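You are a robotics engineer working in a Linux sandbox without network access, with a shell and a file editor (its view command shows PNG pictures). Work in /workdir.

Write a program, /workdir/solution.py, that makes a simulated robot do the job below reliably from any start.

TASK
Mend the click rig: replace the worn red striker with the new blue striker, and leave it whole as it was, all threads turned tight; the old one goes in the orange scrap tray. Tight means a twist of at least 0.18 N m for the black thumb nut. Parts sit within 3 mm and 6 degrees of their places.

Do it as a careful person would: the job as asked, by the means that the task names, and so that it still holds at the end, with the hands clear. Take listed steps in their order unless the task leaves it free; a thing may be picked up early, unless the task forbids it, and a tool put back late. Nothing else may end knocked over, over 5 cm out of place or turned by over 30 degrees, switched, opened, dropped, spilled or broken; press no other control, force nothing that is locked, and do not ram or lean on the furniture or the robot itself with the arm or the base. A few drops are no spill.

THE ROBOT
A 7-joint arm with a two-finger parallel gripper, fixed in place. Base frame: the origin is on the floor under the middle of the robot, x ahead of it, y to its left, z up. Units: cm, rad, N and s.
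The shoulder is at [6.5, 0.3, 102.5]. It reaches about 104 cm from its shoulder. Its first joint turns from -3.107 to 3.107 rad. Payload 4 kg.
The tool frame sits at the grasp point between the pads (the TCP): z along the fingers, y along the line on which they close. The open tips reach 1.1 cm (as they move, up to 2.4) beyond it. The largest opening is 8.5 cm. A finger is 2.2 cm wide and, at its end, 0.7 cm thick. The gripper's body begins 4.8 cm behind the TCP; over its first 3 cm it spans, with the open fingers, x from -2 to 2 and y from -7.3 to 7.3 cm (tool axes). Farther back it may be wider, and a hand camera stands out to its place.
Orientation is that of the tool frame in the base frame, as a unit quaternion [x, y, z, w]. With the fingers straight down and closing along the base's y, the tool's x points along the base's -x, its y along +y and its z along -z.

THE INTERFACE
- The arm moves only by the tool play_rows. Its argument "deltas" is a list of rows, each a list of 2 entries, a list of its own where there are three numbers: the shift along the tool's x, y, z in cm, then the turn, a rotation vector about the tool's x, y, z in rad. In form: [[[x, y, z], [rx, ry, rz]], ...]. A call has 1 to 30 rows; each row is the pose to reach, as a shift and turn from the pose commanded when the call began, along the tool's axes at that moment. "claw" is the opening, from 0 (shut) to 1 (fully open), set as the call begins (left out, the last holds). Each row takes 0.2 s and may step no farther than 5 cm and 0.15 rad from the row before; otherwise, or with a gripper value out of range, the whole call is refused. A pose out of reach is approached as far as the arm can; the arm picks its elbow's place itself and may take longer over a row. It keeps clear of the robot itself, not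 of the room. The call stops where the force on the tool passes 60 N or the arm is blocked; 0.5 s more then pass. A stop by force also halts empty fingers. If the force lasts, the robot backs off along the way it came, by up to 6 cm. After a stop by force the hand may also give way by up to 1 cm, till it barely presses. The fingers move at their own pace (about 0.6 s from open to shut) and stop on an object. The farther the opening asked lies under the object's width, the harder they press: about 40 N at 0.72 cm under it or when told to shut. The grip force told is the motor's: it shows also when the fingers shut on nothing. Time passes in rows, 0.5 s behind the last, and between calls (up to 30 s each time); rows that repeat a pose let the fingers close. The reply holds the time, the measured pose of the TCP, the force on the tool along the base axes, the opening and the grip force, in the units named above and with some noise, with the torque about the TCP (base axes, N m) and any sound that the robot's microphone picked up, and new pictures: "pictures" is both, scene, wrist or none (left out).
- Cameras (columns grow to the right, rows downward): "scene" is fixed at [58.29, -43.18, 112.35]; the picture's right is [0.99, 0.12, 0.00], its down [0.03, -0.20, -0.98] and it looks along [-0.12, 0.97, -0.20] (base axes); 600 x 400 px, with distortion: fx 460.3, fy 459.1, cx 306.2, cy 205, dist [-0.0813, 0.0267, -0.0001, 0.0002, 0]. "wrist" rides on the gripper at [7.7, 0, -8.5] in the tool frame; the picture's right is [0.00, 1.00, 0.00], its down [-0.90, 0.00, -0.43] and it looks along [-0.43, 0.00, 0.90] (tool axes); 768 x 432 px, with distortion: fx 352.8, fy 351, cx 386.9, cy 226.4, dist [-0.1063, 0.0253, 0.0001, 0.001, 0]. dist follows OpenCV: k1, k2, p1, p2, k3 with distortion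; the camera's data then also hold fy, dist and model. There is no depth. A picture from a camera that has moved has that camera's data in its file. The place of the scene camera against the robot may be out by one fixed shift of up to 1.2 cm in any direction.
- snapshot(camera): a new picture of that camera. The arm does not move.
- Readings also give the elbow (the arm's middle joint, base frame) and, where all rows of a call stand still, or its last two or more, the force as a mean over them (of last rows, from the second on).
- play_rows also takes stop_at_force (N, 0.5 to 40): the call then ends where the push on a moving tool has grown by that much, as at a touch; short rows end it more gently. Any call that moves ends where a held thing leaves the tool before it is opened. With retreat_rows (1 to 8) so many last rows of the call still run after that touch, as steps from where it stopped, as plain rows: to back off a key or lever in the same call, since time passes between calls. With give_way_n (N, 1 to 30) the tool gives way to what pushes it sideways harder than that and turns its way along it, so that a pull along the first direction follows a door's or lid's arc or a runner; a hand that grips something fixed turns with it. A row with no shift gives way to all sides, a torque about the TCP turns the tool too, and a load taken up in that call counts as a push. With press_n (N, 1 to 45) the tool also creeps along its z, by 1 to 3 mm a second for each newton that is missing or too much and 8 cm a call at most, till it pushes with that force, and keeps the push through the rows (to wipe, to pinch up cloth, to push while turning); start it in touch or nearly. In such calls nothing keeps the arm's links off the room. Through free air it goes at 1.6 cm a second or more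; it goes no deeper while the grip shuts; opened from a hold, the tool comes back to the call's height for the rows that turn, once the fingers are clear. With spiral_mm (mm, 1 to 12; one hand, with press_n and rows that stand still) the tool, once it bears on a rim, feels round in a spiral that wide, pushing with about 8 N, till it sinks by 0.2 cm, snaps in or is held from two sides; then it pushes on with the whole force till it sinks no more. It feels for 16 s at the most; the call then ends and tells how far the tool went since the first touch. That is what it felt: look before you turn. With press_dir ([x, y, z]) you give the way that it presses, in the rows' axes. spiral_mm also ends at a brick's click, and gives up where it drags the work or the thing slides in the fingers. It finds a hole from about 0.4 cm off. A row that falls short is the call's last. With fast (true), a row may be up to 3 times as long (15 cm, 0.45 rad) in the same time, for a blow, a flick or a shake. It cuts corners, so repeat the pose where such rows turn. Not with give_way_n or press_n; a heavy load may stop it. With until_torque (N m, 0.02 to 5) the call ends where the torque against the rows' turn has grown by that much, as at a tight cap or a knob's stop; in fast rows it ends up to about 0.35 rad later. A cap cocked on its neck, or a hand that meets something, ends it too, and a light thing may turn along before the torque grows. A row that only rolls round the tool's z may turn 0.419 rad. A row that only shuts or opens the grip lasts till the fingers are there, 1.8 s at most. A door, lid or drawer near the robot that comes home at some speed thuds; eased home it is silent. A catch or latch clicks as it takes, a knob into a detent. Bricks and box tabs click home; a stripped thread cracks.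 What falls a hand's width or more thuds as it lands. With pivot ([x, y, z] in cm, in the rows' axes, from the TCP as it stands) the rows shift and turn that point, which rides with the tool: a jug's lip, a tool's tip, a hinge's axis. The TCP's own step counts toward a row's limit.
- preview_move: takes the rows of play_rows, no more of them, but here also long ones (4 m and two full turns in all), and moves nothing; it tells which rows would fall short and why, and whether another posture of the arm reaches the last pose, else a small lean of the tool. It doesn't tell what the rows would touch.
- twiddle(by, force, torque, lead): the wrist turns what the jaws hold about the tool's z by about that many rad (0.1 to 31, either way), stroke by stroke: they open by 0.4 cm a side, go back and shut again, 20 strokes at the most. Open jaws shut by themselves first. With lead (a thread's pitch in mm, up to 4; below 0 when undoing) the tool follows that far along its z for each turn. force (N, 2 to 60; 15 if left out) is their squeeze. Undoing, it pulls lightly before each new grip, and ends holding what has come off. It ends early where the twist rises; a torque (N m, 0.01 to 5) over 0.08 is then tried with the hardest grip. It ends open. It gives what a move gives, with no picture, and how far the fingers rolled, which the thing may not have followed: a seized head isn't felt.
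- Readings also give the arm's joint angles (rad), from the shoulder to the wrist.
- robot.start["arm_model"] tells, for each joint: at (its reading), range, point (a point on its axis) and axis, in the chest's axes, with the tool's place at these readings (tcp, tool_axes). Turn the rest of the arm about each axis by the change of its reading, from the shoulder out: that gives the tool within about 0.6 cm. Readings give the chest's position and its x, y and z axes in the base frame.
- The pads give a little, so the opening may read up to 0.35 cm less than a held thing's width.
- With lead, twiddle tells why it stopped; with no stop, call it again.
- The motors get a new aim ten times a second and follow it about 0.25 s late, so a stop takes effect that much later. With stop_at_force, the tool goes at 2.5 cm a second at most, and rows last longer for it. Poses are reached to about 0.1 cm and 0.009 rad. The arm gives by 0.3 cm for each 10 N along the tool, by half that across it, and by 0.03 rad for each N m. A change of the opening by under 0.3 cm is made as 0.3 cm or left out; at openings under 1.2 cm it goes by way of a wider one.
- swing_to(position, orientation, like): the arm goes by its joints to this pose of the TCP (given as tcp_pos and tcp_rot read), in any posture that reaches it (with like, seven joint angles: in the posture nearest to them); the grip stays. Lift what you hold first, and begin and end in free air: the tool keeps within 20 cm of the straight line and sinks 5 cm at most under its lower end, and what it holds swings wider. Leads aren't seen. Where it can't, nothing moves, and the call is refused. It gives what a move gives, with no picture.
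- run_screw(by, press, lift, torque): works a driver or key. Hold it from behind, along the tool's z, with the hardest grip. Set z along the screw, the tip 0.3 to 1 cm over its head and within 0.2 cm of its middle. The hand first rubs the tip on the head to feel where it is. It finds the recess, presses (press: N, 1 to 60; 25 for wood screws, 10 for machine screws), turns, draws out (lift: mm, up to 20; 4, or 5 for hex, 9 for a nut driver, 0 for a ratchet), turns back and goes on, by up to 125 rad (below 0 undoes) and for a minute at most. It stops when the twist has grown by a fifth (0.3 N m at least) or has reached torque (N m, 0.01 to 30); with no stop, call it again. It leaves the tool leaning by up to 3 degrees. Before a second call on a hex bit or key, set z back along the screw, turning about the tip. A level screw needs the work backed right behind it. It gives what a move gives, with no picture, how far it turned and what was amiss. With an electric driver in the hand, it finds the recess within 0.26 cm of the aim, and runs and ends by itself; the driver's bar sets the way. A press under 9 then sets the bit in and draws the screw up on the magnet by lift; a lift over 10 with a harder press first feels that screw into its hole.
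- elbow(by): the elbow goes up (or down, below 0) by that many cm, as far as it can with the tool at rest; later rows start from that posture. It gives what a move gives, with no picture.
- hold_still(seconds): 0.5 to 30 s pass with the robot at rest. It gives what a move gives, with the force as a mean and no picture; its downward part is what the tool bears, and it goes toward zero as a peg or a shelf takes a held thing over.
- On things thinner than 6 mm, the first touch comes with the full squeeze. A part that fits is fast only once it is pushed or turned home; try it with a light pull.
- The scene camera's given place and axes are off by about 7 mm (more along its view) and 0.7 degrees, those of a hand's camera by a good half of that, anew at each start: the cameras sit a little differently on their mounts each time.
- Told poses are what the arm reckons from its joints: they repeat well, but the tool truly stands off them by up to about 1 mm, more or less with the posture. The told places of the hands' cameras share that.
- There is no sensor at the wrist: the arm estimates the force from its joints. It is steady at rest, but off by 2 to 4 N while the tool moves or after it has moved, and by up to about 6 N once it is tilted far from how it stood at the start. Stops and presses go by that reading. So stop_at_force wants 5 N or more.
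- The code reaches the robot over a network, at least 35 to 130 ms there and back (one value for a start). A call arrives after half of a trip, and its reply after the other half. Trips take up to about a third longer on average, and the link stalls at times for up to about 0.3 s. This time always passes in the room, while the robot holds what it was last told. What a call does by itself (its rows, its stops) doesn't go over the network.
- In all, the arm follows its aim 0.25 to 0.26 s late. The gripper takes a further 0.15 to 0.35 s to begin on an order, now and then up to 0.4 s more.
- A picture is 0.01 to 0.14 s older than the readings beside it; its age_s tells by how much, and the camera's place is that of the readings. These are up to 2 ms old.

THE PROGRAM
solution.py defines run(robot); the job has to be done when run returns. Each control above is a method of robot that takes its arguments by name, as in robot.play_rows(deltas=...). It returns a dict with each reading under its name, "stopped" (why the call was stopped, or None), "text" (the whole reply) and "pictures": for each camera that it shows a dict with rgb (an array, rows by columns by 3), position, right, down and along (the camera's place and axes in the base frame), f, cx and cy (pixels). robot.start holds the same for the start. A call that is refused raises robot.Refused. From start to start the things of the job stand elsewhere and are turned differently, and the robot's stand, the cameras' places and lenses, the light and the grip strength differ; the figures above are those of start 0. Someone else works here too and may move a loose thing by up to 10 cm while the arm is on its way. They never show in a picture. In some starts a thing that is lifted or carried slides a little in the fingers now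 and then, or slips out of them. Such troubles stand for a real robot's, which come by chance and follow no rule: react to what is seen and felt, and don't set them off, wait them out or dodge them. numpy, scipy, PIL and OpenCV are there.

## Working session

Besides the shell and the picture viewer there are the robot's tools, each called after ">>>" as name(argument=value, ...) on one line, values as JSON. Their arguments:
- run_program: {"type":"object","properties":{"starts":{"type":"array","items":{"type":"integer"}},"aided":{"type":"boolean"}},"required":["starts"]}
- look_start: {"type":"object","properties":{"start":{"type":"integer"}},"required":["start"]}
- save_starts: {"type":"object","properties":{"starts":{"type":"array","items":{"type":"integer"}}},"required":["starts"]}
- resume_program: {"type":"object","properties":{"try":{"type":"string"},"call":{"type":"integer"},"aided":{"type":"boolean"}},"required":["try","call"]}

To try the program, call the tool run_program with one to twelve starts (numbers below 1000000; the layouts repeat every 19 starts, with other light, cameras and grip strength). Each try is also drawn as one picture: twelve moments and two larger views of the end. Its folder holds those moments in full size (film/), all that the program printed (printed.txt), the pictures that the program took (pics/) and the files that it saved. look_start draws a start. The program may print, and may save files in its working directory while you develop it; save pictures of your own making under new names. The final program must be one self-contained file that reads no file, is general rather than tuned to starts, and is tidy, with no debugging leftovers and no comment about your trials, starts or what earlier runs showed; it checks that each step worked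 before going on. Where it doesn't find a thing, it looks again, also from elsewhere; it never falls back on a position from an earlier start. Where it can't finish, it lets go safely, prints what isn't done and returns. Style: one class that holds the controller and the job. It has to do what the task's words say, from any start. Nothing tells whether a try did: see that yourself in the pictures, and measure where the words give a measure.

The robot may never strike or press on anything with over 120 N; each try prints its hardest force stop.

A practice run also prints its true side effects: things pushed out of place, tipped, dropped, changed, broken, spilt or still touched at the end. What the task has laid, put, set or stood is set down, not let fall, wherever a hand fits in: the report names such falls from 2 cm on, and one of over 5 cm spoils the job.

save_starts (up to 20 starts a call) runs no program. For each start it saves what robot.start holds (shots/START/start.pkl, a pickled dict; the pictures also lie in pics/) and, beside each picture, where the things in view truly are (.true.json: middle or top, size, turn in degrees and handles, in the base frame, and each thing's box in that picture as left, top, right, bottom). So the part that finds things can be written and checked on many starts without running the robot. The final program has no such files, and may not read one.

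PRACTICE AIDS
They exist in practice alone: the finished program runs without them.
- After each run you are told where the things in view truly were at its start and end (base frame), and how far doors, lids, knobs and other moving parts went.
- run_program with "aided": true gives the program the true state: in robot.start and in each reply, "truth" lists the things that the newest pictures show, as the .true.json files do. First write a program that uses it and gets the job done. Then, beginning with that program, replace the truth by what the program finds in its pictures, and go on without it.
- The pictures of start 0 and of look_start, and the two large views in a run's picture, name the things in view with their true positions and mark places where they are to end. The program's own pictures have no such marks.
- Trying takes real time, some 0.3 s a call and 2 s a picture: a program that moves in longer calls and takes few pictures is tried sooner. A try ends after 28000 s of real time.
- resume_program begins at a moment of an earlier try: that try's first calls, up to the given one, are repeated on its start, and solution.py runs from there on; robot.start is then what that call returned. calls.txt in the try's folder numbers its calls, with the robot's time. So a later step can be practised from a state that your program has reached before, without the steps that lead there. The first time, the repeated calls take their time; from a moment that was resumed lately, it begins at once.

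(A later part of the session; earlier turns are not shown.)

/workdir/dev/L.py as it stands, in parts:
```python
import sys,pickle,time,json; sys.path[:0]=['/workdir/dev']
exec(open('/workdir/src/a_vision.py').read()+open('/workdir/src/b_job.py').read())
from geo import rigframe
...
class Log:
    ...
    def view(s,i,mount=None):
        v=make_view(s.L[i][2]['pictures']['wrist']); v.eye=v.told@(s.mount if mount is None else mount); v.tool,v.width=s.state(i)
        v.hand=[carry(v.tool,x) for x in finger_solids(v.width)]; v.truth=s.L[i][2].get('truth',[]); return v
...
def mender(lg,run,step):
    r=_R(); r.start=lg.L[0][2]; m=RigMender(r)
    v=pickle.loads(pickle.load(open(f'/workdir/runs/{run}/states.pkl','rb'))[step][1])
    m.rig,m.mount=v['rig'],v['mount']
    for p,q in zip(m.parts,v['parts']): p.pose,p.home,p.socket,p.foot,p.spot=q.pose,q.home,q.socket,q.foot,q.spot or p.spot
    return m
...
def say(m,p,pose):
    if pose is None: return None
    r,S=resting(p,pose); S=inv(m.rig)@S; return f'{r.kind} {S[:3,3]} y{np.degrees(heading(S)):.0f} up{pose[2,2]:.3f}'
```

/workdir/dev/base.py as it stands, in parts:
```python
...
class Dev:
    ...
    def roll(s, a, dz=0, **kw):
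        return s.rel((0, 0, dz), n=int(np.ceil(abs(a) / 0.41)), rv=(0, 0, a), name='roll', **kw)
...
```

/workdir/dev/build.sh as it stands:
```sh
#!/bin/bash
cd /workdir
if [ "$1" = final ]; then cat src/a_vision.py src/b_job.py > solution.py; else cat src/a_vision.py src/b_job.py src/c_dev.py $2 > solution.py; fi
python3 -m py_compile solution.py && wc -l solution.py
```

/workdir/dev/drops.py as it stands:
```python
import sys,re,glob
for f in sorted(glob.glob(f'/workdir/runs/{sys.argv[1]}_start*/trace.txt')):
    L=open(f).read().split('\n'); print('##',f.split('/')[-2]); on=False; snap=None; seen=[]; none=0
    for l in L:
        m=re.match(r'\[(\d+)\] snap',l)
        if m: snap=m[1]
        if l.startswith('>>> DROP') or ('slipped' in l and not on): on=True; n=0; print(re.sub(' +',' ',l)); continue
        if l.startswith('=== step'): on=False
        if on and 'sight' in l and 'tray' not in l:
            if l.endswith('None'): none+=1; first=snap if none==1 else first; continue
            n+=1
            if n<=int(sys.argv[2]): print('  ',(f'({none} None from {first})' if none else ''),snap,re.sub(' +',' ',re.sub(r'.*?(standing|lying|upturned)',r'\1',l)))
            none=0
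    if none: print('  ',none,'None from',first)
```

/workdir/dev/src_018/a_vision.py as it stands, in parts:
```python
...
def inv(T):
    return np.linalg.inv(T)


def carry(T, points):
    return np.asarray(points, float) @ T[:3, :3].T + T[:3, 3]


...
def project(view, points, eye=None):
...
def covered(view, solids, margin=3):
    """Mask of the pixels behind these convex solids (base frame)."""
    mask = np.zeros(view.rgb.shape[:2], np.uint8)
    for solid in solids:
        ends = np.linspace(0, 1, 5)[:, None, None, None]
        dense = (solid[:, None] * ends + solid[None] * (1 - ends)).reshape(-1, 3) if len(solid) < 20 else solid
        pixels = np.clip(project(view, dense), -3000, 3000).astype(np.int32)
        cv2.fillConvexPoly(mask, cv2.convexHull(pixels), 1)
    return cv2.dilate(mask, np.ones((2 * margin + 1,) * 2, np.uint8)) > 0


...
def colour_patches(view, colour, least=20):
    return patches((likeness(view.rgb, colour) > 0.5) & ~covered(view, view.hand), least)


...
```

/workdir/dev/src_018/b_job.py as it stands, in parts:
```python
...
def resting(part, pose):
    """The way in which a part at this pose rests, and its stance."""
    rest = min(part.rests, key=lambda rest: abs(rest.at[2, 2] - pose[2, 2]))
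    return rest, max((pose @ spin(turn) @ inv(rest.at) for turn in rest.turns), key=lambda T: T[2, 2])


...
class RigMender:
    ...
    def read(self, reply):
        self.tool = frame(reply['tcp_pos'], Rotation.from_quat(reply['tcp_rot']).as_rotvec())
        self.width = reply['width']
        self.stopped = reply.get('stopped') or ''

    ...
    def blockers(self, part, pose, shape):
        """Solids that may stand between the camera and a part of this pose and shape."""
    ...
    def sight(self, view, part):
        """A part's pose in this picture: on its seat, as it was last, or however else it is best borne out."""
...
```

```bash
cd /workdir && dev/build.sh final && ls runs/014_start305 runs/014_start305/film && cat runs/014_start305/printed.txt && sed -n 1,140p runs/014_start305/trace.txt | cut -c1-220
```

```text
1232 solution.py
runs/014_start305:
calls.txt
film
film.png
log.pkl
pics
printed.txt
solution.py
states.pkl
trace.txt

runs/014_start305/film:
00_0s.png
01_27s.png
02_49s.png
03_67s.png
04_142s.png
05_295s.png
06_519s.png
07_608s.png
08_712s.png
09_837s.png
10_1054s.png
11_1303s.png
the rig is mended and the worn striker lies in the tray
=== step 0 g  call 0
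      fit m0.91 n127
      fit m0.55 n80
[1] swing t=11.0 [  1.97 -11.98  36.01] y0.2 w=8.51 Fz=-0.2  
[2] hold_ t=12.1 [  1.96 -11.98  36.01] y0.2 w=8.51 Fz=-0.1 seconds=0.50 
[3] snap wrist
      fit m0.98 n329
[4] swing t=13.8 [ 1.97  0.07 28.97] y0.1 w=8.51 Fz=0.0  
[5] hold_ t=14.8 [ 1.98  0.03 29.02] y0.1 w=8.51 Fz=0.4 seconds=0.50 
[6] snap wrist
      fit m0.98 n373
[7] swing t=20.3 [-0.02  1.03 25.04] y90.0 w=8.51 Fz=-0.6  
[8] hold_ t=21.4 [-0.01  1.03 25.04] y89.9 w=8.51 Fz=-0.6 seconds=0.50 
[9] snap wrist
[10] swing t=26.6 [-2.97  0.02 25.04] y179.9 w=8.51 Fz=-0.4  
[11] hold_ t=27.7 [-2.97  0.03 25.04] y179.9 w=8.51 Fz=-0.4 seconds=0.50 
[12] snap wrist
[13] swing t=37.8 [-7.02 -0.03 23.02] y0.1 w=8.51 Fz=-1.1  
[14] hold_ t=38.9 [-7.01 -0.03 23.02] y0.3 w=8.51 Fz=-1.2 seconds=0.50 
[15] snap wrist
[16] swing t=40.8 [11.04 -0.01 22.96] y0.1 w=8.51 Fz=0.0  
[17] hold_ t=41.9 [11. -0. 23.] y0.1 w=8.51 Fz=0.1 seconds=0.50 
[18] snap wrist
[19] swing t=43.4 [ 2.98 -0.   22.74] y0.3 w=8.51 Fz=-1.2  
[20] hold_ t=44.5 [ 2.99 -0.   22.65] y0.3 w=8.51 Fz=-1.1 seconds=0.50 
[21] snap wrist
      fit m0.97 n2360
[22] play_ t=48.2 [ 3.53 -0.47 21.77] y0.3 w=0.0 Fz=-1.2 claw=0.00 
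[23] play_ t=49.4 [ 0.04 -0.02 20.01] y0.3 w=0.0 Fz=-0.8  
[24] play_ t=54.9 [ 0.01  0.02 15.51] y0.3 w=0.0 Fz=1.4 stop_at_force=5.00 stopped in row 25 TOUCH
[25] play_ t=55.9 [ 0.   -0.03 16.27] y0.3 w=0.0 Fz=-1.0  
[26] play_ t=57.6 [ 0.04  0.01 15.49] y0.3 w=0.0 Fz=0.6 stop_at_force=5.00 stopped in row 6 TOUCH
[27] play_ t=58.6 [ 0.02 -0.01 16.32] y0.3 w=0.0 Fz=-2.0  
      fit m0.97 n2424
      fit m0.74 n25
    match scrap tray [-26.     4.59   0.  ] y-0.3 
--- find scrap tray
[28] play_ t=60.3 [-0.03 -0.07 22.78] y0.3 w=0.0 Fz=-2.6  
[29] swing t=62.5 [-24.03   4.55  23.96] y0.3 w=0.0 Fz=-1.0  
[30] hold_ t=63.5 [-24.01   4.55  23.96] y0.3 w=0.0 Fz=-1.0 seconds=0.50 
[31] snap wrist
      fit m0.91 n106
    match scrap tray [-26.12   4.07   0.  ] y0.1 
      fit m1.00 n2
    match new striker None
      fit m1.00 n26
    match new striker [22.01  3.97  0.7 ] y0.0 
--- find new striker
[32] swing t=67.0 [22.48  2.11 23.96] y-0.2 w=0.0 Fz=-0.4  
[33] hold_ t=68.2 [22.44  2.13 23.99] y-0.2 w=0.0 Fz=-0.4 seconds=0.50 
[34] snap wrist
      fit m0.88 n14
    match new striker [21.98  3.98  0.7 ] y0.0 
RIG [53.982, -21.476, 75.01] -89.961 mount [-0.49  0.1   0.78] [-4.19  0.11  1.24]
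=== step 1 take_off left thumb nut call 34
--- find left thumb nut
[35] swing t=71.6 [-6.81 -0.01 24.03] y-0.2 w=0.0 Fz=-1.6  
[36] hold_ t=72.7 [-6.76  0.01 24.01] y-0.2 w=0.0 Fz=-1.7 seconds=0.50 
[37] snap wrist
      fit m0.78 n18
    match left thumb nut [-8.8  -0.   14.55] y-0.0 
--- pick left thumb nut
[38] play_ t=74.2 [-6.76  0.   24.01] y-0.2 w=4.44 Fz=-1.6 claw=0.52 
[39] swing t=75.1 [-8.8  -0.06 22.69] y-0.2 w=4.44 Fz=0.5  
[40] play_ t=76.1 [-8.84 -0.04 20.79] y-0.2 w=4.44 Fz=0.2  
[41] snap wrist
      fit m0.80 n43
    match left thumb nut [-8.8   0.01 14.62] y-0.0 
[42] play_ t=77.2 [-8.83 -0.01 19.99] y-0.2 w=4.44 Fz=1.1  
[43] play_ t=79.5 [-8.79  0.02 17.33] y-0.2 w=4.44 Fz=-0.8 stop_at_force=10.00 
[44] twidd t=141.9 [-8.83  0.03 17.72] y-80.3 w=4.2 Fz=-2.1 by=-31.00 lead=-1.25 force=30.00 fingers rolled: -14.312
[45] twidd t=212.8 [-8.85  0.06 18.07] y-79.7 w=4.2 Fz=-0.5 by=-31.00 lead=-1.25 force=30.00 fingers rolled: -12.566
[46] twidd t=280.2 [-8.79 -0.01 18.83] y-79.9 w=2.79 Fz=-2.8 by=-31.00 lead=-1.25 force=30.00 fingers rolled: -12.566 | stopped: it has come off its thread and is still held
[47] play_ t=282.6 [-8.79  0.02 21.51] y-79.9 w=2.79 Fz=-1.9 stop_at_force=20.00 
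--- park left thumb nut
[48] play_ t=283.4 [-8.83  0.01 22.82] y-79.9 w=2.79 Fz=-1.8  
[49] swing t=294.9 [ 18.02 -11.49  22.71] y0.3 w=2.79 Fz=-1.5  
[50] hold_ t=296.0 [ 18.01 -11.49  22.72] y0.3 w=2.79 Fz=-1.4 seconds=0.50 
[51] snap wrist
[52] swing t=296.9 [ 18.01 -11.5   22.71] y0.3 w=2.79 Fz=-1.5  
[53] play_ t=299.5 [ 17.97 -11.45   6.2 ] y0.3 w=2.79 Fz=-1.1  
[54] snap wrist
      fit m0.49 n30
      fit m1.00 n62
    grip True [0.02 0.04 3.01] p0.2 
[55] play_ t=301.2 [ 18.   -11.47   4.5 ] y0.3 w=2.79 Fz=0.0 stop_at_force=10.00 
[56] play_ t=304.1 [ 18.   -11.43   3.01] y0.3 w=2.79 Fz=0.4 stop_at_force=6.00 stopped in row 12 TOUCH
--- release 
[57] play_ t=305.3 [ 18.   -11.43   3.01] y0.3 w=4.4 Fz=0.2 claw=0.52 
[58] play_ t=307.1 [ 18.   -11.44   6.56] y0.3 w=4.4 Fz=-2.3  
=== step 2 take_off right thumb nut call 58
--- find right thumb nut
[59] play_ t=309.0 [ 17.96 -11.46  22.74] y0.3 w=4.4 Fz=-2.3  
[60] swing t=310.4 [10.8   0.04 23.95] y0.1 w=4.4 Fz=-1.0  
[61] hold_ t=311.5 [10.77  0.04 23.97] y0.3 w=4.4 Fz=-1.1 seconds=0.50 
[62] snap wrist
      fit m0.95 n41
    match right thumb nut [ 8.8   0.   14.58] y-0.0 
--- pick right thumb nut
[63] play_ t=312.4 [10.78  0.03 23.96] y0.3 w=4.4 Fz=-1.2 claw=0.52 
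[64] swing t=313.4 [ 8.77 -0.06 22.72] y0.3 w=4.4 Fz=-1.0  
[65] play_ t=314.4 [ 8.77 -0.02 20.8 ] y0.3 w=4.4 Fz=-1.7  
[66] snap wrist
      fit m0.94 n51
    match right thumb nut [ 8.81 -0.   14.6 ] y-0.0 
[67] play_ t=315.4 [ 8.79 -0.03 19.99] y0.3 w=4.4 Fz=-0.9  
[68] play_ t=317.8 [ 8.82  0.01 17.32] y0.3 w=4.4 Fz=-0.1 stop_at_force=10.00 
[69] twidd t=381.1 [ 8.77  0.   17.64] y-110.3 w=4.2 Fz=-2.6 by=-31.00 lead=-1.25 force=30.00 fingers rolled: -13.788
[70] twidd t=451.1 [ 8.83  0.05 17.92] y-120.4 w=4.2 Fz=-0.3 by=-31.00 lead=-1.25 force=30.00 fingers rolled: -12.392
[71] twidd t=519.0 [ 8.78 -0.01 18.72] y-120.8 w=2.79 Fz=-1.5 by=-31.00 lead=-1.25 force=30.00 fingers rolled: -12.566 | stopped: it has come off its thread and is still held
[72] play_ t=521.3 [ 8.75 -0.04 21.35] y-120.8 w=2.79 Fz=-2.2 stop_at_force=20.00 
--- park right thumb nut
[73] play_ t=522.2 [ 8.75 -0.09 22.71] y-120.8 w=2.79 Fz=-3.6  
[74] swing t=533.1 [ 21.03 -18.5   22.69] y-0.2 w=2.79 Fz=-1.6  
[75] hold_ t=534.1 [ 21.02 -18.49  22.72] y-0.0 w=2.79 Fz=-1.5 seconds=0.50 
[76] snap wrist
[77] swing t=535.1 [ 21.01 -18.49  22.71] y-0.0 w=2.79 Fz=-1.5  
[78] play_ t=537.6 [ 21.02 -18.52   6.24] y-0.0 w=2.79 Fz=-0.7  
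[79] snap wrist
      fit m0.87 n53
      fit m1.00 n61
    grip True [0.12 0.03 2.72] p0.1 
[80] play_ t=539.6 [ 20.81 -18.48   4.16] y-0.0 w=2.79 Fz=-0.2 stop_at_force=10.00 
[81] play_ t=542.3 [ 20.87 -18.44   2.89] y-0.0 w=2.79 Fz=-0.9 stop_at_force=6.00 stopped in row 10 TOUCH
--- release 
[82] play_ t=543.5 [ 20.87 -18.44   2.89] y-0.0 w=4.4 Fz=-1.1 claw=0.52 
[83] play_ t=545.2 [ 20.84 -18.47   6.41] y-0.0 w=4.4 Fz=-2.1  
=== step 3 take_off clamp bar call 83
--- find clamp bar
[84] play_ t=547.0 [ 20.84 -18.44  22.71] y-0.0 w=4.4 Fz=-1.3  
[85] swing t=549.2 [ 1.97  0.01 24.  ] y-0.1 w=4.4 Fz=-0.5  
[86] hold_ t=550.3 [ 2.   -0.   24.01] y-0.1 w=4.4 Fz=-0.5 seconds=0.50 
[87] snap wrist
      fit m0.99 n197
    match clamp bar [-0.   -0.01 13.95] y-0.0 
--- pick clamp bar
[88] play_ t=551.7 [ 2.   -0.   24.01] y-0.1 w=4.0 Fz=-0.5 claw=0.47 
[89] swing t=552.6 [ 2.02 -0.   22.7 ] y-0.1 w=4.0 Fz=0.1  
[90] play_ t=553.6 [ 2.01 -0.03 21.  ] y-0.1 w=4.0 Fz=-1.3  
[91] snap wrist
```

View /workdir/start0/pics/000_scene.png

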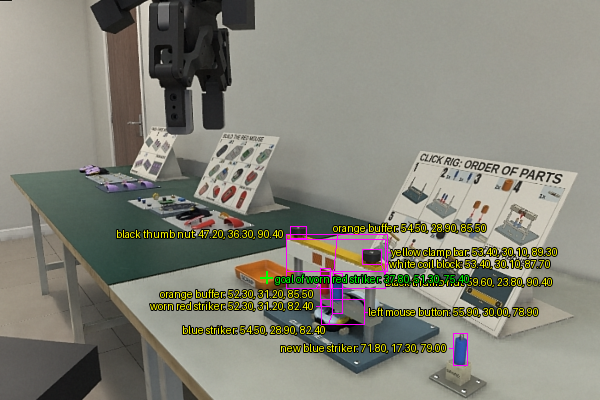

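```bash
cd /workdir && python3 dev/drops.py 018 1 | cut -c1-170
```

```text
## 018_start100
>>> DROP worn striker [-11.59 1.78 19.22]
    180 lying [-19.32 9.78 -0. ] y89.8 up0.000 err [0.22 0.01 0.03] tilt 90
>>> DROP coil block [-0.03 -5.32 19.81]
   14 None from 271
## 018_start101
>>> DROP left thumb nut [-24. -11.49 15.49]
    65 lying [-16.7 -19. 0. ] y63.3 up0.000 err [-0.03 -0. 0.05] tilt 90
   1 None from 109
## 018_start102
>>> DROP right thumb nut [ 8.92 0.08 19.96]
    80 standing [ 8.79 0.02 15.34] y-0.0 up1.000 err [-0.09 -0.06 -0.03] tilt 0
## 018_start103
>>> DROP right thumb nut [16.45 -9.57 20. ]
    85 standing [19.72 -5.08 -0. ] y-18.6 up1.000 err [ 0.11 -0.02 -0. ] tilt 180
>>> DROP buffer [-1.59 -0.03 17.41]
    178 standing [-1.6 0. 9.8] y0.0 up1.000 err [0.02 0.02 0.02] tilt 0
>>> DROP left thumb nut [-20.93 -9.15 19.97]
   (11 None from 441) 485 standing [-20.63 7.77 0. ] y-0.0 up1.000 err [-38.97 19.35 -0.5 ] tilt 90
   15 None from 489
## 018_start104
>>> DROP right thumb nut [ 18.01 -11.5 6.32]
   14 None from 86
## 018_start105
>>> DROP new striker [ 4.72 0.91 19.22]
    208 lying [15.59 -8.04 0. ] y15.3 up0.000 err [-0.15 0.02 0. ] tilt 90
   1 None from 272
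## 018_start106
!!! park: the left thumb nut slipped out of the fingers
    54 standing [-20.61 -8.33 0. ] y98.3 up1.000 err [ 0.08 0.09 -0.08] tilt 0
>>> DROP right thumb nut [ 8.73 0.04 19.99]
    95 lying [ 5.59 1.45 14.6 ] y-89.4 up0.000 
## 018_start107
>>> DROP left thumb nut [-17.57 -6.65 20.02]
   (13 None from 56) 108 lying [ 8.93 0.02 14.6 ] y-175.5 up0.000 err [0.73 0.03 0.54] tilt 0
   1 None from 164
## 018_start108
>>> DROP coil block [ 0.05 -11.47 -0.03]
>>> DROP worn striker [-13.57 2.17 19.23]
    183 lying [-19.42 14.95 -0. ] y-162.4 up0.000 err [1.31 0.46 0.05] tilt 90
## 018_start109
>>> DROP left thumb nut [-21.88 -9.85 19.98]
    56 standing [-21.83 -9.91 0. ] y-9.6 up1.000 err [ 0.02 -0.06 -0.05] tilt 0
>>> DROP right thumb nut [10.32 -1.95 19.99]
   14 None from 98
## 018_start110
>>> DROP left thumb nut [-20.25 -8.63 19.98]
   (1 None from 56) 60 lying [-17.3 2.22 -0. ] y38.2 up0.000 err [ 0.07 -0.07 0.06] tilt 90
   1 None from 152
## 018_start111
>>> DROP clamp bar [ -0.04 -18.51 15.54]
    109 standing [ 0.01 -18.47 0. ] y0.1 up1.000 err [0.03 0.16 0.05] tilt 0
!!! find: the worn striker slipped out of the fingers
    201 standing [-17.42 4.8 -0. ] y0.3 up1.000 err [0.5 0.04 1.35] tilt 56
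```

```bash
cd /workdir && for f in runs/01[134]_start*/trace.txt; do if grep -q slipped $f; then echo "## $f"; grep -m2 -B3 -A14 'slipped' $f | grep -E 'slipped|left the tool|match|sight' | cut -c1-170 | head -4; fi; done
```

```text
## runs/013_start192/trace.txt
[376] play_ t=993.8 [  2.06 -18.46  11.1 ] y-0.1 w=0.0 Fz=-1.2  stopped in row 3: the held thing left the tool; the commanded pose is now the measured one
!!! seat: the clamp bar slipped out of the fingers
    match clamp bar [  0.26 -18.16   0.  ] y4.2 err [0.06 0.06 0.01] tilt 0
## runs/013_start196/trace.txt
[99] play_ t=573.2 [ 1.98 -0.02 19.7 ] y0.1 w=0.0 Fz=-0.3 stop_at_force=20.00 stopped in row 11: the held thing left the tool; the commanded pose is now the measured one
!!! pick: the clamp bar slipped out of the fingers
    match clamp bar [ 0.06 -0.04 14.02] y-0.0 err [0.07 0.03 0.01] tilt 0
## runs/013_start197/trace.txt
[97] swing t=570.4 [ 2.48 -6.25 23.09] y-0.0 w=0.0 Fz=0.9  heard: thud | stopped: the held thing left the tool; the commanded pose is now the measured one
!!! park: the clamp bar slipped out of the fingers
    match clamp bar None
    match clamp bar [-0.03 -8.7   0.  ] y10.0 err [ 0.07 -0.01 -0.  ] tilt 180
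## runs/014_start312/trace.txt
[53] play_ t=296.7 [ 17.96 -11.51  14.06] y0.4 w=0.0 Fz=1.4  heard: thud | stopped in row 5: the held thing left the tool; the commanded pose is now the measured one
!!! park: the left thumb nut slipped out of the fingers
    match left thumb nut None
    match left thumb nut [17.65 -7.24  0.  ] y0.4 
## runs/014_start319/trace.txt
[95] play_ t=562.5 [ 2.04 -0.04 19.66] y0.1 w=0.0 Fz=0.3 stop_at_force=20.00 stopped in row 11: the held thing left the tool; the commanded pose is now the measured one
!!! pick: the clamp bar slipped out of the fingers
    match clamp bar [-0.05  0.02 13.96] y-0.0 
```

```bash
cd /workdir && sed -n '/>>> DROP/,$p' runs/018_start102/trace.txt | grep -v 'fit m' | cut -c1-330 | head -50; cat runs/018_start102/printed.txt
```

```text
>>> DROP right thumb nut [ 8.92  0.08 19.96]
[74] play_ t=528.1 [ 8.91  0.1  22.68] y-110.2 w=3.28 Fz=-1.7 claw=0.39 
[75] play_ t=529.3 [ 8.91  0.1  22.68] y-110.2 w=0.0 Fz=-1.7 claw=0.00 
!!! park: the right thumb nut slipped out of the fingers
--- regroup 
[76] play_ t=530.7 [ 8.91  0.1  22.68] y-110.2 w=3.39 Fz=-1.7 claw=0.40 
[77] play_ t=532.5 [ 8.88  0.13 24.7 ] y-110.2 w=3.39 Fz=-3.6 stop_at_force=20.00 
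--- find right thumb nut
[78] swing t=544.9 [10.94  0.1  24.03] y0.0 w=3.39 Fz=-1.1  
[79] hold_ t=546.0 [10.94  0.1  24.03] y0.2 w=3.39 Fz=-1.1 seconds=0.50 
[80] snap wrist
    on_seat right thumb nut [ 8.79  0.02 15.34] y-0.0 err [-0.09 -0.06 -0.03] tilt 0
    sight right thumb nut standing [ 8.79  0.02 15.34] y-0.0 up1.000 err [-0.09 -0.06 -0.03] tilt 0
--- pick right thumb nut
[81] play_ t=547.4 [10.94  0.1  24.03] y0.2 w=4.41 Fz=-1.1 claw=0.52 
[82] swing t=548.5 [ 8.79  0.   22.7 ] y0.0 w=4.41 Fz=0.4  
[83] play_ t=549.5 [ 8.81  0.06 21.6 ] y0.2 w=4.41 Fz=-1.3  
[84] snap wrist
    on_seat right thumb nut [ 8.79  0.   15.33] y-0.0 err [-0.09 -0.07 -0.04] tilt 0
    sight right thumb nut standing [ 8.79  0.   15.33] y-0.0 up1.000 err [-0.09 -0.07 -0.04] tilt 0
[85] play_ t=551.0 [ 8.8   0.04 20.76] y0.2 w=4.41 Fz=-1.4  
[86] play_ t=553.4 [ 8.82  0.04 18.05] y0.0 w=4.41 Fz=-2.3 stop_at_force=10.00 
[87] twidd t=594.4 [ 8.8   0.06 18.2 ] y141.9 w=4.06 Fz=-0.7 by=-31.00 lead=-1.25 force=30.00 fingers rolled: -4.852 | stopped: it turns too hard, or the strokes slip, at about 0.65 N m
[88] twidd t=665.1 [ 8.81  0.03 18.39] y-108.5 w=4.13 Fz=-1.7 by=-31.00 lead=-1.25 force=30.00 torque=1.00 fingers rolled: -11.345
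[89] twidd t=713.9 [ 8.87  0.02 18.56] y141.1 w=4.17 Fz=-3.2 by=-31.00 lead=-1.25 force=30.00 fingers rolled: -3.63 | stopped: it turns too hard, or the strokes slip, at about 0.64 N m
[90] twidd t=765.7 [ 8.83  0.05 18.67] y95.5 w=4.17 Fz=-1.7 by=-31.00 lead=-1.25 force=30.00 torque=1.00 fingers rolled: -5.061 | stopped: it turns too hard, or the strokes slip, at about 0.66 N m
[91] twidd t=802.2 [ 8.76  0.04 18.79] y-170.6 w=4.17 Fz=-0.9 by=-31.00 lead=-1.25 force=30.00 torque=1.00 fingers rolled: -4.102 | stopped: it turns too hard, or the strokes slip, at about 0.67 N m
[92] twidd t=864.7 [ 8.85  0.1  19.04] y-111.0 w=4.17 Fz=0.1 by=-31.00 lead=-1.25 force=30.00 torque=1.00 fingers rolled: -10.472
[93] twidd t=925.9 [ 8.8   0.05 19.06] y140.9 w=4.13 Fz=-1.0 by=-31.00 lead=-1.25 force=30.00 fingers rolled: -3.421 | stopped: it turns too hard, or the strokes slip, at about 0.64 N m
!!! pick: the fingers missed the right thumb nut
--- regroup 
[94] play_ t=926.6 [ 8.8   0.05 19.06] y140.9 w=4.13 Fz=-1.1 claw=0.49 
[95] play_ t=928.2 [ 8.81  0.04 21.07] y140.9 w=4.13 Fz=-1.2 stop_at_force=20.00 
--- find right thumb nut
[96] play_ t=929.1 [ 8.75  0.06 22.67] y140.9 w=4.13 Fz=-1.5  
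[97] swing t=936.4 [10.77 -0.02 24.03] y0.3 w=4.13 Fz=-3.1  
[98] hold_ t=937.5 [10.79 -0.02 24.02] y0.3 w=4.13 Fz=-3.1 seconds=0.50 
[99] snap wrist
    on_seat right thumb nut [ 8.79  0.01 15.35] y-0.0 err [-0.09 -0.06 -0.02] tilt 0
    sight right thumb nut standing [ 8.79  0.01 15.35] y-0.0 up1.000 err [-0.09 -0.06 -0.02] tilt 0
--- pick right thumb nut
[100] play_ t=939.0 [10.79 -0.02 24.03] y0.3 w=4.45 Fz=-3.1 claw=0.52 
[101] swing t=940.0 [ 8.8  -0.05 22.72] y0.3 w=4.45 Fz=-0.4  
[102] play_ t=941.0 [ 8.81 -0.01 21.53] y0.3 w=4.45 Fz=-1.3  
[103] snap wrist
    on_seat right thumb nut [ 8.79  0.   15.34] y-0.0 err [-0.09 -0.07 -0.03] tilt 0
    sight right thumb nut standing [ 8.79  0.   15.34] y-0.0 up1.000 err [-0.09 -0.07 -0.03] tilt 0
[104] play_ t=942.4 [ 8.84  0.   20.75] y0.3 w=4.45 Fz=-1.0  
[105] play_ t=944.8 [ 8.8  -0.02 18.04] y0.3 w=4.45 Fz=-1.0 stop_at_force=10.00 
[106] twidd t=1009.4 [ 8.82  0.   18.25] y106.4 w=4.1 Fz=-2.2 by=-31.00 lead=-1.25 force=30.00 fingers rolled: -7.54 | stopped: it turns too hard, or the strokes slip, at about 0.64 N m
trying again: the right thumb nut slipped out of the fingers
trying again: the fingers missed the right thumb nut
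trying again: the nut is not between the fingers
trying again: the nut is not between the fingers
trying again: the nut is not between the fingers
trying again: the nut is not between the fingers
stopped: the same step went wrong again and again. Not done: take off the right thumb nut; take off the clamp bar; take off the coil block; tell the worn striker from the good one; take off the buffer; lay the worn striker in the tray; put on the new striker; put on the buffer; put on the coil block; put on the clamp bar; tighten the left thumb nut; tighten the right thumb nut
```

```bash
cd /workdir && cat > /tmp/q1.py <<'E'
exec(open('/workdir/dev/L.py').read())
run='018_start101'; lg=Log(run); m=mender(lg,run,1); p=m.nuts[0]
v=lg.view(65); p.pose=m.sight(v,p); print(say(m,p,p.pose))
v=lg.view(69); r,S=resting(p,p.pose)
for b in m.blockers(p,S,r.shape):
    d=carry(inv(v.eye),b)[:,2]; print(len(b), d.min().round(1), d.max().round(1), covered(v,[b]).mean().round(2))
E
python3 /tmp/q1.py; sed -n '/>>> DROP/,$p' runs/018_start106/trace.txt | grep -v 'fit m' | cut -c1-250 | tail -42; cat runs/018_start106/printed.txt
```

```text
lying [-16.7 -19.    0. ] y62 up0.000
80 -11.7 -4.3 0.17
80 -18.7 -11.3 0.0
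80 -19.2 -16.3 0.0
8 -19.0 -8.3 0.95
4 -18.8 -8.3 0.96
8 -18.8 -7.1 1.0
80 -22.8 -21.9 0.0
80 -22.8 -19.9 0.0
80 -20.9 -19.4 0.0
[122] play_ t=617.3 [24.29 -1.86 24.69] y-29.4 w=2.81 Fz=-1.0 stop_at_force=20.00 
--- park right thumb nut
!!! refused swing_to: it found no way there; nothing moved
!!! refused swing_to: it found no way there; nothing moved
!!! park: the arm has no way to a pose
--- park right thumb nut
!!! refused swing_to: it found no way there; nothing moved
!!! refused swing_to: it found no way there; nothing moved
!!! park: the arm has no way to a pose
--- regroup 
[123] play_ t=621.3 [24.36 -1.86 26.69] y-29.5 w=2.81 Fz=-2.1 stop_at_force=20.00 
--- park right thumb nut
!!! refused swing_to: it found no way there; nothing moved
!!! refused swing_to: it found no way there; nothing moved
!!! park: the arm has no way to a pose
--- park right thumb nut
!!! refused swing_to: it found no way there; nothing moved
!!! refused swing_to: it found no way there; nothing moved
!!! park: the arm has no way to a pose
--- regroup 
[124] play_ t=625.3 [24.3  -1.88 28.63] y-29.4 w=2.81 Fz=-2.5 stop_at_force=20.00 
--- park right thumb nut
!!! refused swing_to: it found no way there; nothing moved
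!!! refused swing_to: it found no way there; nothing moved
!!! park: the arm has no way to a pose
--- park right thumb nut
!!! refused swing_to: it found no way there; nothing moved
!!! refused swing_to: it found no way there; nothing moved
!!! park: the arm has no way to a pose
--- regroup 
[125] play_ t=629.2 [24.18 -2.   30.09] y-29.3 w=2.81 Fz=-1.3 stop_at_force=20.00 out of reach, approached as far as the arm can: row 4 (row 4: joint 4, 6 at its end (1 is at the shoulder); short by 0.6 cm and 0.0 rad)
--- park right thumb nut
!!! refused swing_to: it found no way there; nothing moved
!!! refused swing_to: it found no way there; nothing moved
!!! park: the arm has no way to a pose
--- regroup 
[126] play_ t=633.3 [23.99 -2.12 31.17] y-29.4 w=2.81 Fz=-1.9 stop_at_force=20.00 out of reach, approached as far as the arm can: row 4 (row 4: joint 4, 6 at its end (1 is at the shoulder); short by 0.5 cm and 0.0 rad)
--- park right thumb nut
!!! refused swing_to: it found no way there; nothing moved
!!! refused swing_to: it found no way there; nothing moved
!!! park: the arm has no way to a pose
[127] swing t=639.0 [ -0.   -10.03  28.06] y0.1 w=2.81 Fz=-0.4  
trying again: the left thumb nut slipped out of the fingers
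trying again: the right thumb nut slipped out of the fingers
trying again: the right thumb nut is no longer where it was seen
trying again: the arm has no way to a pose
while setting down: the arm has no way to a pose
trying again: the arm has no way to a pose
while setting down: the arm has no way to a pose
trying again: the arm has no way to a pose
while setting down: the arm has no way to a pose
trying again: the arm has no way to a pose
while setting down: the arm has no way to a pose
stopped: the same step went wrong again and again. Not done: take off the right thumb nut; take off the clamp bar; take off the coil block; tell the worn striker from the good one; take off the buffer; lay the worn striker in the tray; put on the new striker; put on the buffer; put on the coil block; put on the clamp bar; tighten the left thumb nut; tighten the right thumb nut
while setting down: the arm has no way to a pose
```

```bash
cd /workdir && python3 - <<'E'
p='src/a_vision.py'; s=open(p).read()
old=s[s.index("    for solid in solids:\n        ends = np.linspace"):s.index("    return cv2.dilate(mask, np.ones((2 * margin")]
new='''    for solid in solids:
        mates = solid[:, None] if len(solid) < 20 else np.roll(solid, len(solid) // 2, axis=0)
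        dense = np.linspace(solid, mates, 5).reshape(-1, 3)
        dense = dense[(dense - view.eye[:3, 3]) @ view.eye[:3, 2] > 0.5]
        if len(dense):
            cv2.fillConvexPoly(mask, cv2.convexHull(np.clip(project(view, dense), -3000, 3000).astype(np.int32)), 1)
'''
s=s.replace(old,new); open(p,'w').write(s)
E
python3 /tmp/q1.py; cat dev/t9.py; for s in 101 105 107 108 110 100 111 103; do echo "## $s"; sed -n '/>>> DROP/,$p' runs/018_start$s/trace.txt | grep -v 'fit m' | grep -E 'snap|sight|!!!|DROP|grip' | awk '/snap/{n=$1; next} {print n, $0}' | sed 's/  */ /g' | cut -c1-140 | head -12; done
```

```text
lying [-16.7 -19.    0. ] y62 up0.000
80 -11.7 -4.3 0.0
80 -18.7 -11.3 0.0
80 -19.2 -16.3 0.0
8 -19.0 -8.3 0.0
4 -18.8 -8.3 0.0
8 -18.8 -7.1 0.0
80 -22.8 -21.9 0.0
80 -22.8 -19.9 0.0
80 -20.9 -19.4 0.0
exec(open('/workdir/dev/L.py').read())
lg=Log('016_start313'); lg.L[0][2].setdefault('arm_model',None)
def scores(m,v,p):
    out={}
    rest=p.rests[1]
    for g in list(m.guesses(v,p,rest))[:32]:
        f=fit([v],g,rest.shape,rest.freedom,m.blockers(p,g,rest.shape),reaches=(12,6,3,2.5))
        if f.match>0.45:
            k=int(np.degrees(heading(inv(m.rig)@f.pose))//30*30); e=(2*f.count-f.sought,round(f.match,2))
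            out[k]=max(out.get(k,e),e)
    return ' '.join(f'y{k}:s{a},m{b}' for k,(a,b) in sorted(out.items()))
for step,k,snaps in ((5,6,(210,214,218,222,226,236,240)),(7,7,(281,285,289,293,297,303,307,313,317))):
    m=mender(lg,'016_start313',step); p=m.parts[k]
    for i in snaps:
        v=lg.view(i); print(i,scores(m,v,p),'->',say(m,p,m.sight(v,p)))
## 101
 >>> DROP left thumb nut [-24. -11.49 15.49]
 !!! park: the left thumb nut slipped out of the fingers
[65] sight left thumb nut lying [-16.7 -19. 0. ] y63.3 up0.000 err [-0.03 -0. 0.05] tilt 90
[69] sight left thumb nut None
[69] !!! pick: the left thumb nut is no longer where it was seen
[75] sight left thumb nut lying [-16.66 -19.03 0. ] y64.6 up0.000 err [ 0.02 -0.04 0.05] tilt 90
[79] sight left thumb nut None
[79] !!! pick: the left thumb nut is no longer where it was seen
[85] sight left thumb nut lying [-16.67 -19.03 0. ] y64.3 up0.000 err [ 0.01 -0.03 0.05] tilt 90
[89] sight left thumb nut None
[89] !!! pick: the left thumb nut is no longer where it was seen
[95] sight left thumb nut lying [-16.67 -19.02 0. ] y64.3 up0.000 err [ 0.01 -0.03 0.05] tilt 90
## 105
 >>> DROP new striker [ 4.72 0.91 19.22]
 !!! seat: the new striker slipped out of the fingers
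[208] sight new striker lying [15.59 -8.04 0. ] y15.3 up0.000 err [-0.15 0.02 0. ] tilt 90
[212] sight new striker lying [15.15 -8.18 -0. ] y-163.0 up0.000 err [1.33 0.44 0. ] tilt 90
[216] sight new striker lying [15.67 -8.03 -0. ] y15.8 up0.000 err [-0.07 0.02 0. ] tilt 90
[220] sight new striker lying [15.16 -8.18 -0. ] y-162.9 up0.000 err [1.34 0.44 0. ] tilt 90
[224] sight new striker lying [15.71 -8.07 -0. ] y15.7 up0.000 err [-0.03 -0.02 0. ] tilt 90
[224] !!! pick: the new striker does not keep still
[230] sight new striker lying [15.54 -8.07 0. ] y15.3 up0.000 err [-0.2 -0.01 0. ] tilt 90
[234] sight new striker lying [15.08 -8.19 -0. ] y-163.1 up0.000 err [1.26 0.42 0. ] tilt 90
[238] sight new striker lying [15.68 -8.01 -0. ] y15.9 up0.000 err [-0.06 0.04 0. ] tilt 90
[242] sight new striker None
## 107
 >>> DROP left thumb nut [-17.57 -6.65 20.02]
 !!! park: the left thumb nut slipped out of the fingers
[56] sight left thumb nut None
[60] sight left thumb nut None
[64] sight left thumb nut None
[68] sight left thumb nut None
[72] sight left thumb nut None
[76] sight left thumb nut None
[80] sight left thumb nut None
[84] sight left thumb nut None
[88] sight left thumb nut None
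[92] sight left thumb nut None
## 108
 >>> DROP coil block [ 0.05 -11.47 -0.03]
[139] sight buffer standing [-1.6 0. 9.8] y-0.0 up1.000 err [-0.12 0.02 0.08] tilt 0
[143] sight buffer standing [-1.6 0. 9.8] y-0.0 up1.000 err [-0.12 0.02 0.08] tilt 0
[154] grip True [-0. 0. 2.61] p-0.3 err [-0.09 0.12 0.06] tilt 1
[162] sight worn striker standing [-1.6 0. 4.1] y-0.0 up1.000 err [-0.12 0.02 0.08] tilt 0
[166] sight worn striker standing [-1.6 0. 4.1] y-0.0 up1.000 err [-0.12 0.02 0.08] tilt 0
[166] >>> DROP worn striker [-13.57 2.17 19.23]
[166] !!! find: the worn striker slipped out of the fingers
[179] sight scrap tray standing [-26.14 4.08 0. ] y0.1 up1.000 err [-0.2 0.1 0.09] tilt 0
[183] sight worn striker lying [-19.42 14.95 -0. ] y-162.4 up0.000 err [1.31 0.46 0.05] tilt 90
[183] !!! pick: there is no room to take the worn striker
[189] sight scrap tray standing [-26.17 4.07 0. ] y0.1 up1.000 err [-0.23 0.09 0.09] tilt 0
## 110
 >>> DROP left thumb nut [-20.25 -8.63 19.98]
 !!! park: the left thumb nut slipped out of the fingers
[56] sight left thumb nut None
[60] sight left thumb nut lying [-17.3 2.22 -0. ] y38.2 up0.000 err [ 0.07 -0.07 0.06] tilt 90
[64] sight left thumb nut None
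[64] !!! pick: the left thumb nut is no longer where it was seen
[70] sight left thumb nut None
[74] sight left thumb nut None
[78] sight left thumb nut None
[82] sight left thumb nut lying [-17.23 2.33 0. ] y31.1 up0.000 err [0.11 0.1 0.06] tilt 90
[86] sight left thumb nut None
[86] !!! pick: the left thumb nut is no longer where it was seen
## 100
 >>> DROP worn striker [-11.59 1.78 19.22]
 !!! find: the worn striker slipped out of the fingers
[176] sight scrap tray standing [-26.17 4.04 0. ] y0.1 up1.000 err [-0.05 0.1 0.07] tilt 0
[180] sight worn striker lying [-19.32 9.78 -0. ] y89.8 up0.000 err [0.22 0.01 0.03] tilt 90
[184] sight worn striker lying [-19.39 9.78 0. ] y86.8 up0.000 err [0.1 0.01 0.03] tilt 90
[192] sight scrap tray standing [-26.47 3.92 0. ] y1.2 up1.000 err [-0.05 0.08 0.07] tilt 0
[193] grip True [-4.85 0.07 0.77] p-112.2 err [-0.15 -0.01 -0.36] tilt 113
[204] sight scrap tray standing [-26.47 3.97 0. ] y1.1 up1.000 err [-0.04 0.12 0.07] tilt 0
[208] sight new striker standing [21.99 4.03 0.7 ] y0.0 up1.000 err [ 0.11 -0.1 0.06] tilt 0
[212] sight new striker standing [22.02 4.08 0.7 ] y0.0 up1.000 err [ 0.14 -0.05 0.06] tilt 0
[220] grip True [-0.97 0.03 6.11] p-14.2 err [ 0.15 -0.03 0.15] tilt 0
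[224] grip True [-0.98 0.05 6.11] p-14.2 err [ 0.1 -0.1 0.1] tilt 0
## 111
 >>> DROP clamp bar [ -0.04 -18.51 15.54]
 !!! park: the clamp bar slipped out of the fingers
[109] sight clamp bar standing [ 0.01 -18.47 0. ] y0.1 up1.000 err [0.03 0.16 0.05] tilt 0
[113] sight clamp bar standing [ -0.02 -18.48 0. ] y0.1 up1.000 err [0. 0.16 0.05] tilt 0
[117] grip True [-2.03 -0.06 2.53] p0.0 err [-0.02 0.07 0.07] tilt 0
[125] grip True [-2.02 -0.05 2.53] p0.0 err [0.01 0.12 0.07] tilt 0
[133] sight coil block standing [ 0. 0. 11.4] y0.0 up1.000 err [0.03 0.11 0.05] tilt 0
[137] sight coil block standing [ 0. 0. 11.4] y0.0 up1.000 err [0.03 0.11 0.05] tilt 0
[148] grip True [-2.08 -0.02 3.08] p-0.0 err [-0.02 0.04 0.05] tilt 0
[159] sight buffer standing [-1.6 0. 9.8] y0.0 up1.000 err [-0.01 0.11 0.05] tilt 0
[163] sight buffer standing [-1.6 0. 9.8] y0.0 up1.000 err [-0.01 0.11 0.05] tilt 0
[174] grip True [ 0.01 -0.04 2.62] p-0.0 err [0.02 0.09 0.02] tilt 1
## 103
 >>> DROP right thumb nut [16.45 -9.57 20. ]
 !!! park: the right thumb nut slipped out of the fingers
[85] sight right thumb nut standing [19.72 -5.08 -0. ] y-18.6 up1.000 err [ 0.11 -0.02 -0. ] tilt 180
[89] sight right thumb nut upturned [19.74 -5.06 0. ] y-18.6 up-1.000 err [0.14 0. 0.02] tilt 180
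[93] sight right thumb nut upturned [19.63 -4.96 0. ] y-18.6 up-1.000 err [0.03 0.11 0.02] tilt 180
[104] grip False [-0.14 -0.02 1.54] p-141.6 err [ 0.17 -0.02 -0.22] tilt 90
[112] sight clamp bar standing [ 0. 0. 14.] y0.0 up1.000 err [0.07 0.01 0.02] tilt 0
[116] sight clamp bar standing [ 0. 0. 14.] y0.0 up1.000 err [0.07 0.01 0.02] tilt 0
[127] grip True [-1.96 -0.04 2.52] p0.0 err [ 0.07 0.08 -0.04] tilt 0
[135] sight coil block standing [ 0. 0. 11.4] y0.0 up1.000 err [0.07 0.01 0.02] tilt 0
[139] sight coil block standing [ 0. 0. 11.4] y0.0 up1.000 err [0.07 0.01 0.02] tilt 0
[150] grip True [-1.98 -0.04 2.98] p-0.0 err [0.1 0.03 0. ] tilt 0
```

```bash
cd /workdir && mkdir -p v && cat > /tmp/q2.py <<'E'
exec(open('/workdir/dev/L.py').read())
ims=[]
for run,step,k,snaps in (('018_start105',8,7,(208,212,216,220,242)),('018_start108',7,6,(183,)),('018_start100',7,6,(180,184)),('016_start313',5,6,(214,222)),('016_start313',7,7,(285,297))):
    lg=Log(run); lg.L[0][2].setdefault('arm_model',None); m=mender(lg,run,step); p=m.parts[k]
    for i in snaps:
        v=lg.view(i); pt=colour_patches(v,p.colour)
        ts=[t for t in v.truth if p.name.split()[0] in t['name'] and 'striker' in t['name'] and 'centre' in t]
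        u=project(v,np.array(ts[0]['centre'])) if ts else pt[0].mean(0)
        d=np.linalg.norm(np.array(ts[0]['centre'])-v.eye[:3,3]) if ts else 15; r=int(352*5/d)
        a=cv2.getRectSubPix(np.clip(v.rgb[:,:,::-1],0,255).astype(np.uint8),(2*r,2*r),(float(u[0]),float(u[1])))
        a=cv2.resize(a,(300,300),interpolation=cv2.INTER_CUBIC); cv2.putText(a,f'{run[9:]}:{i}',(3,16),0,0.6,(0,0,255),2); ims.append(a)
cv2.imwrite('v/ends.png',np.vstack([np.hstack(ims[k:k+4]) for k in (0,4,8)]))
E
python3 /tmp/q2.py
```

```text
(no output)
```

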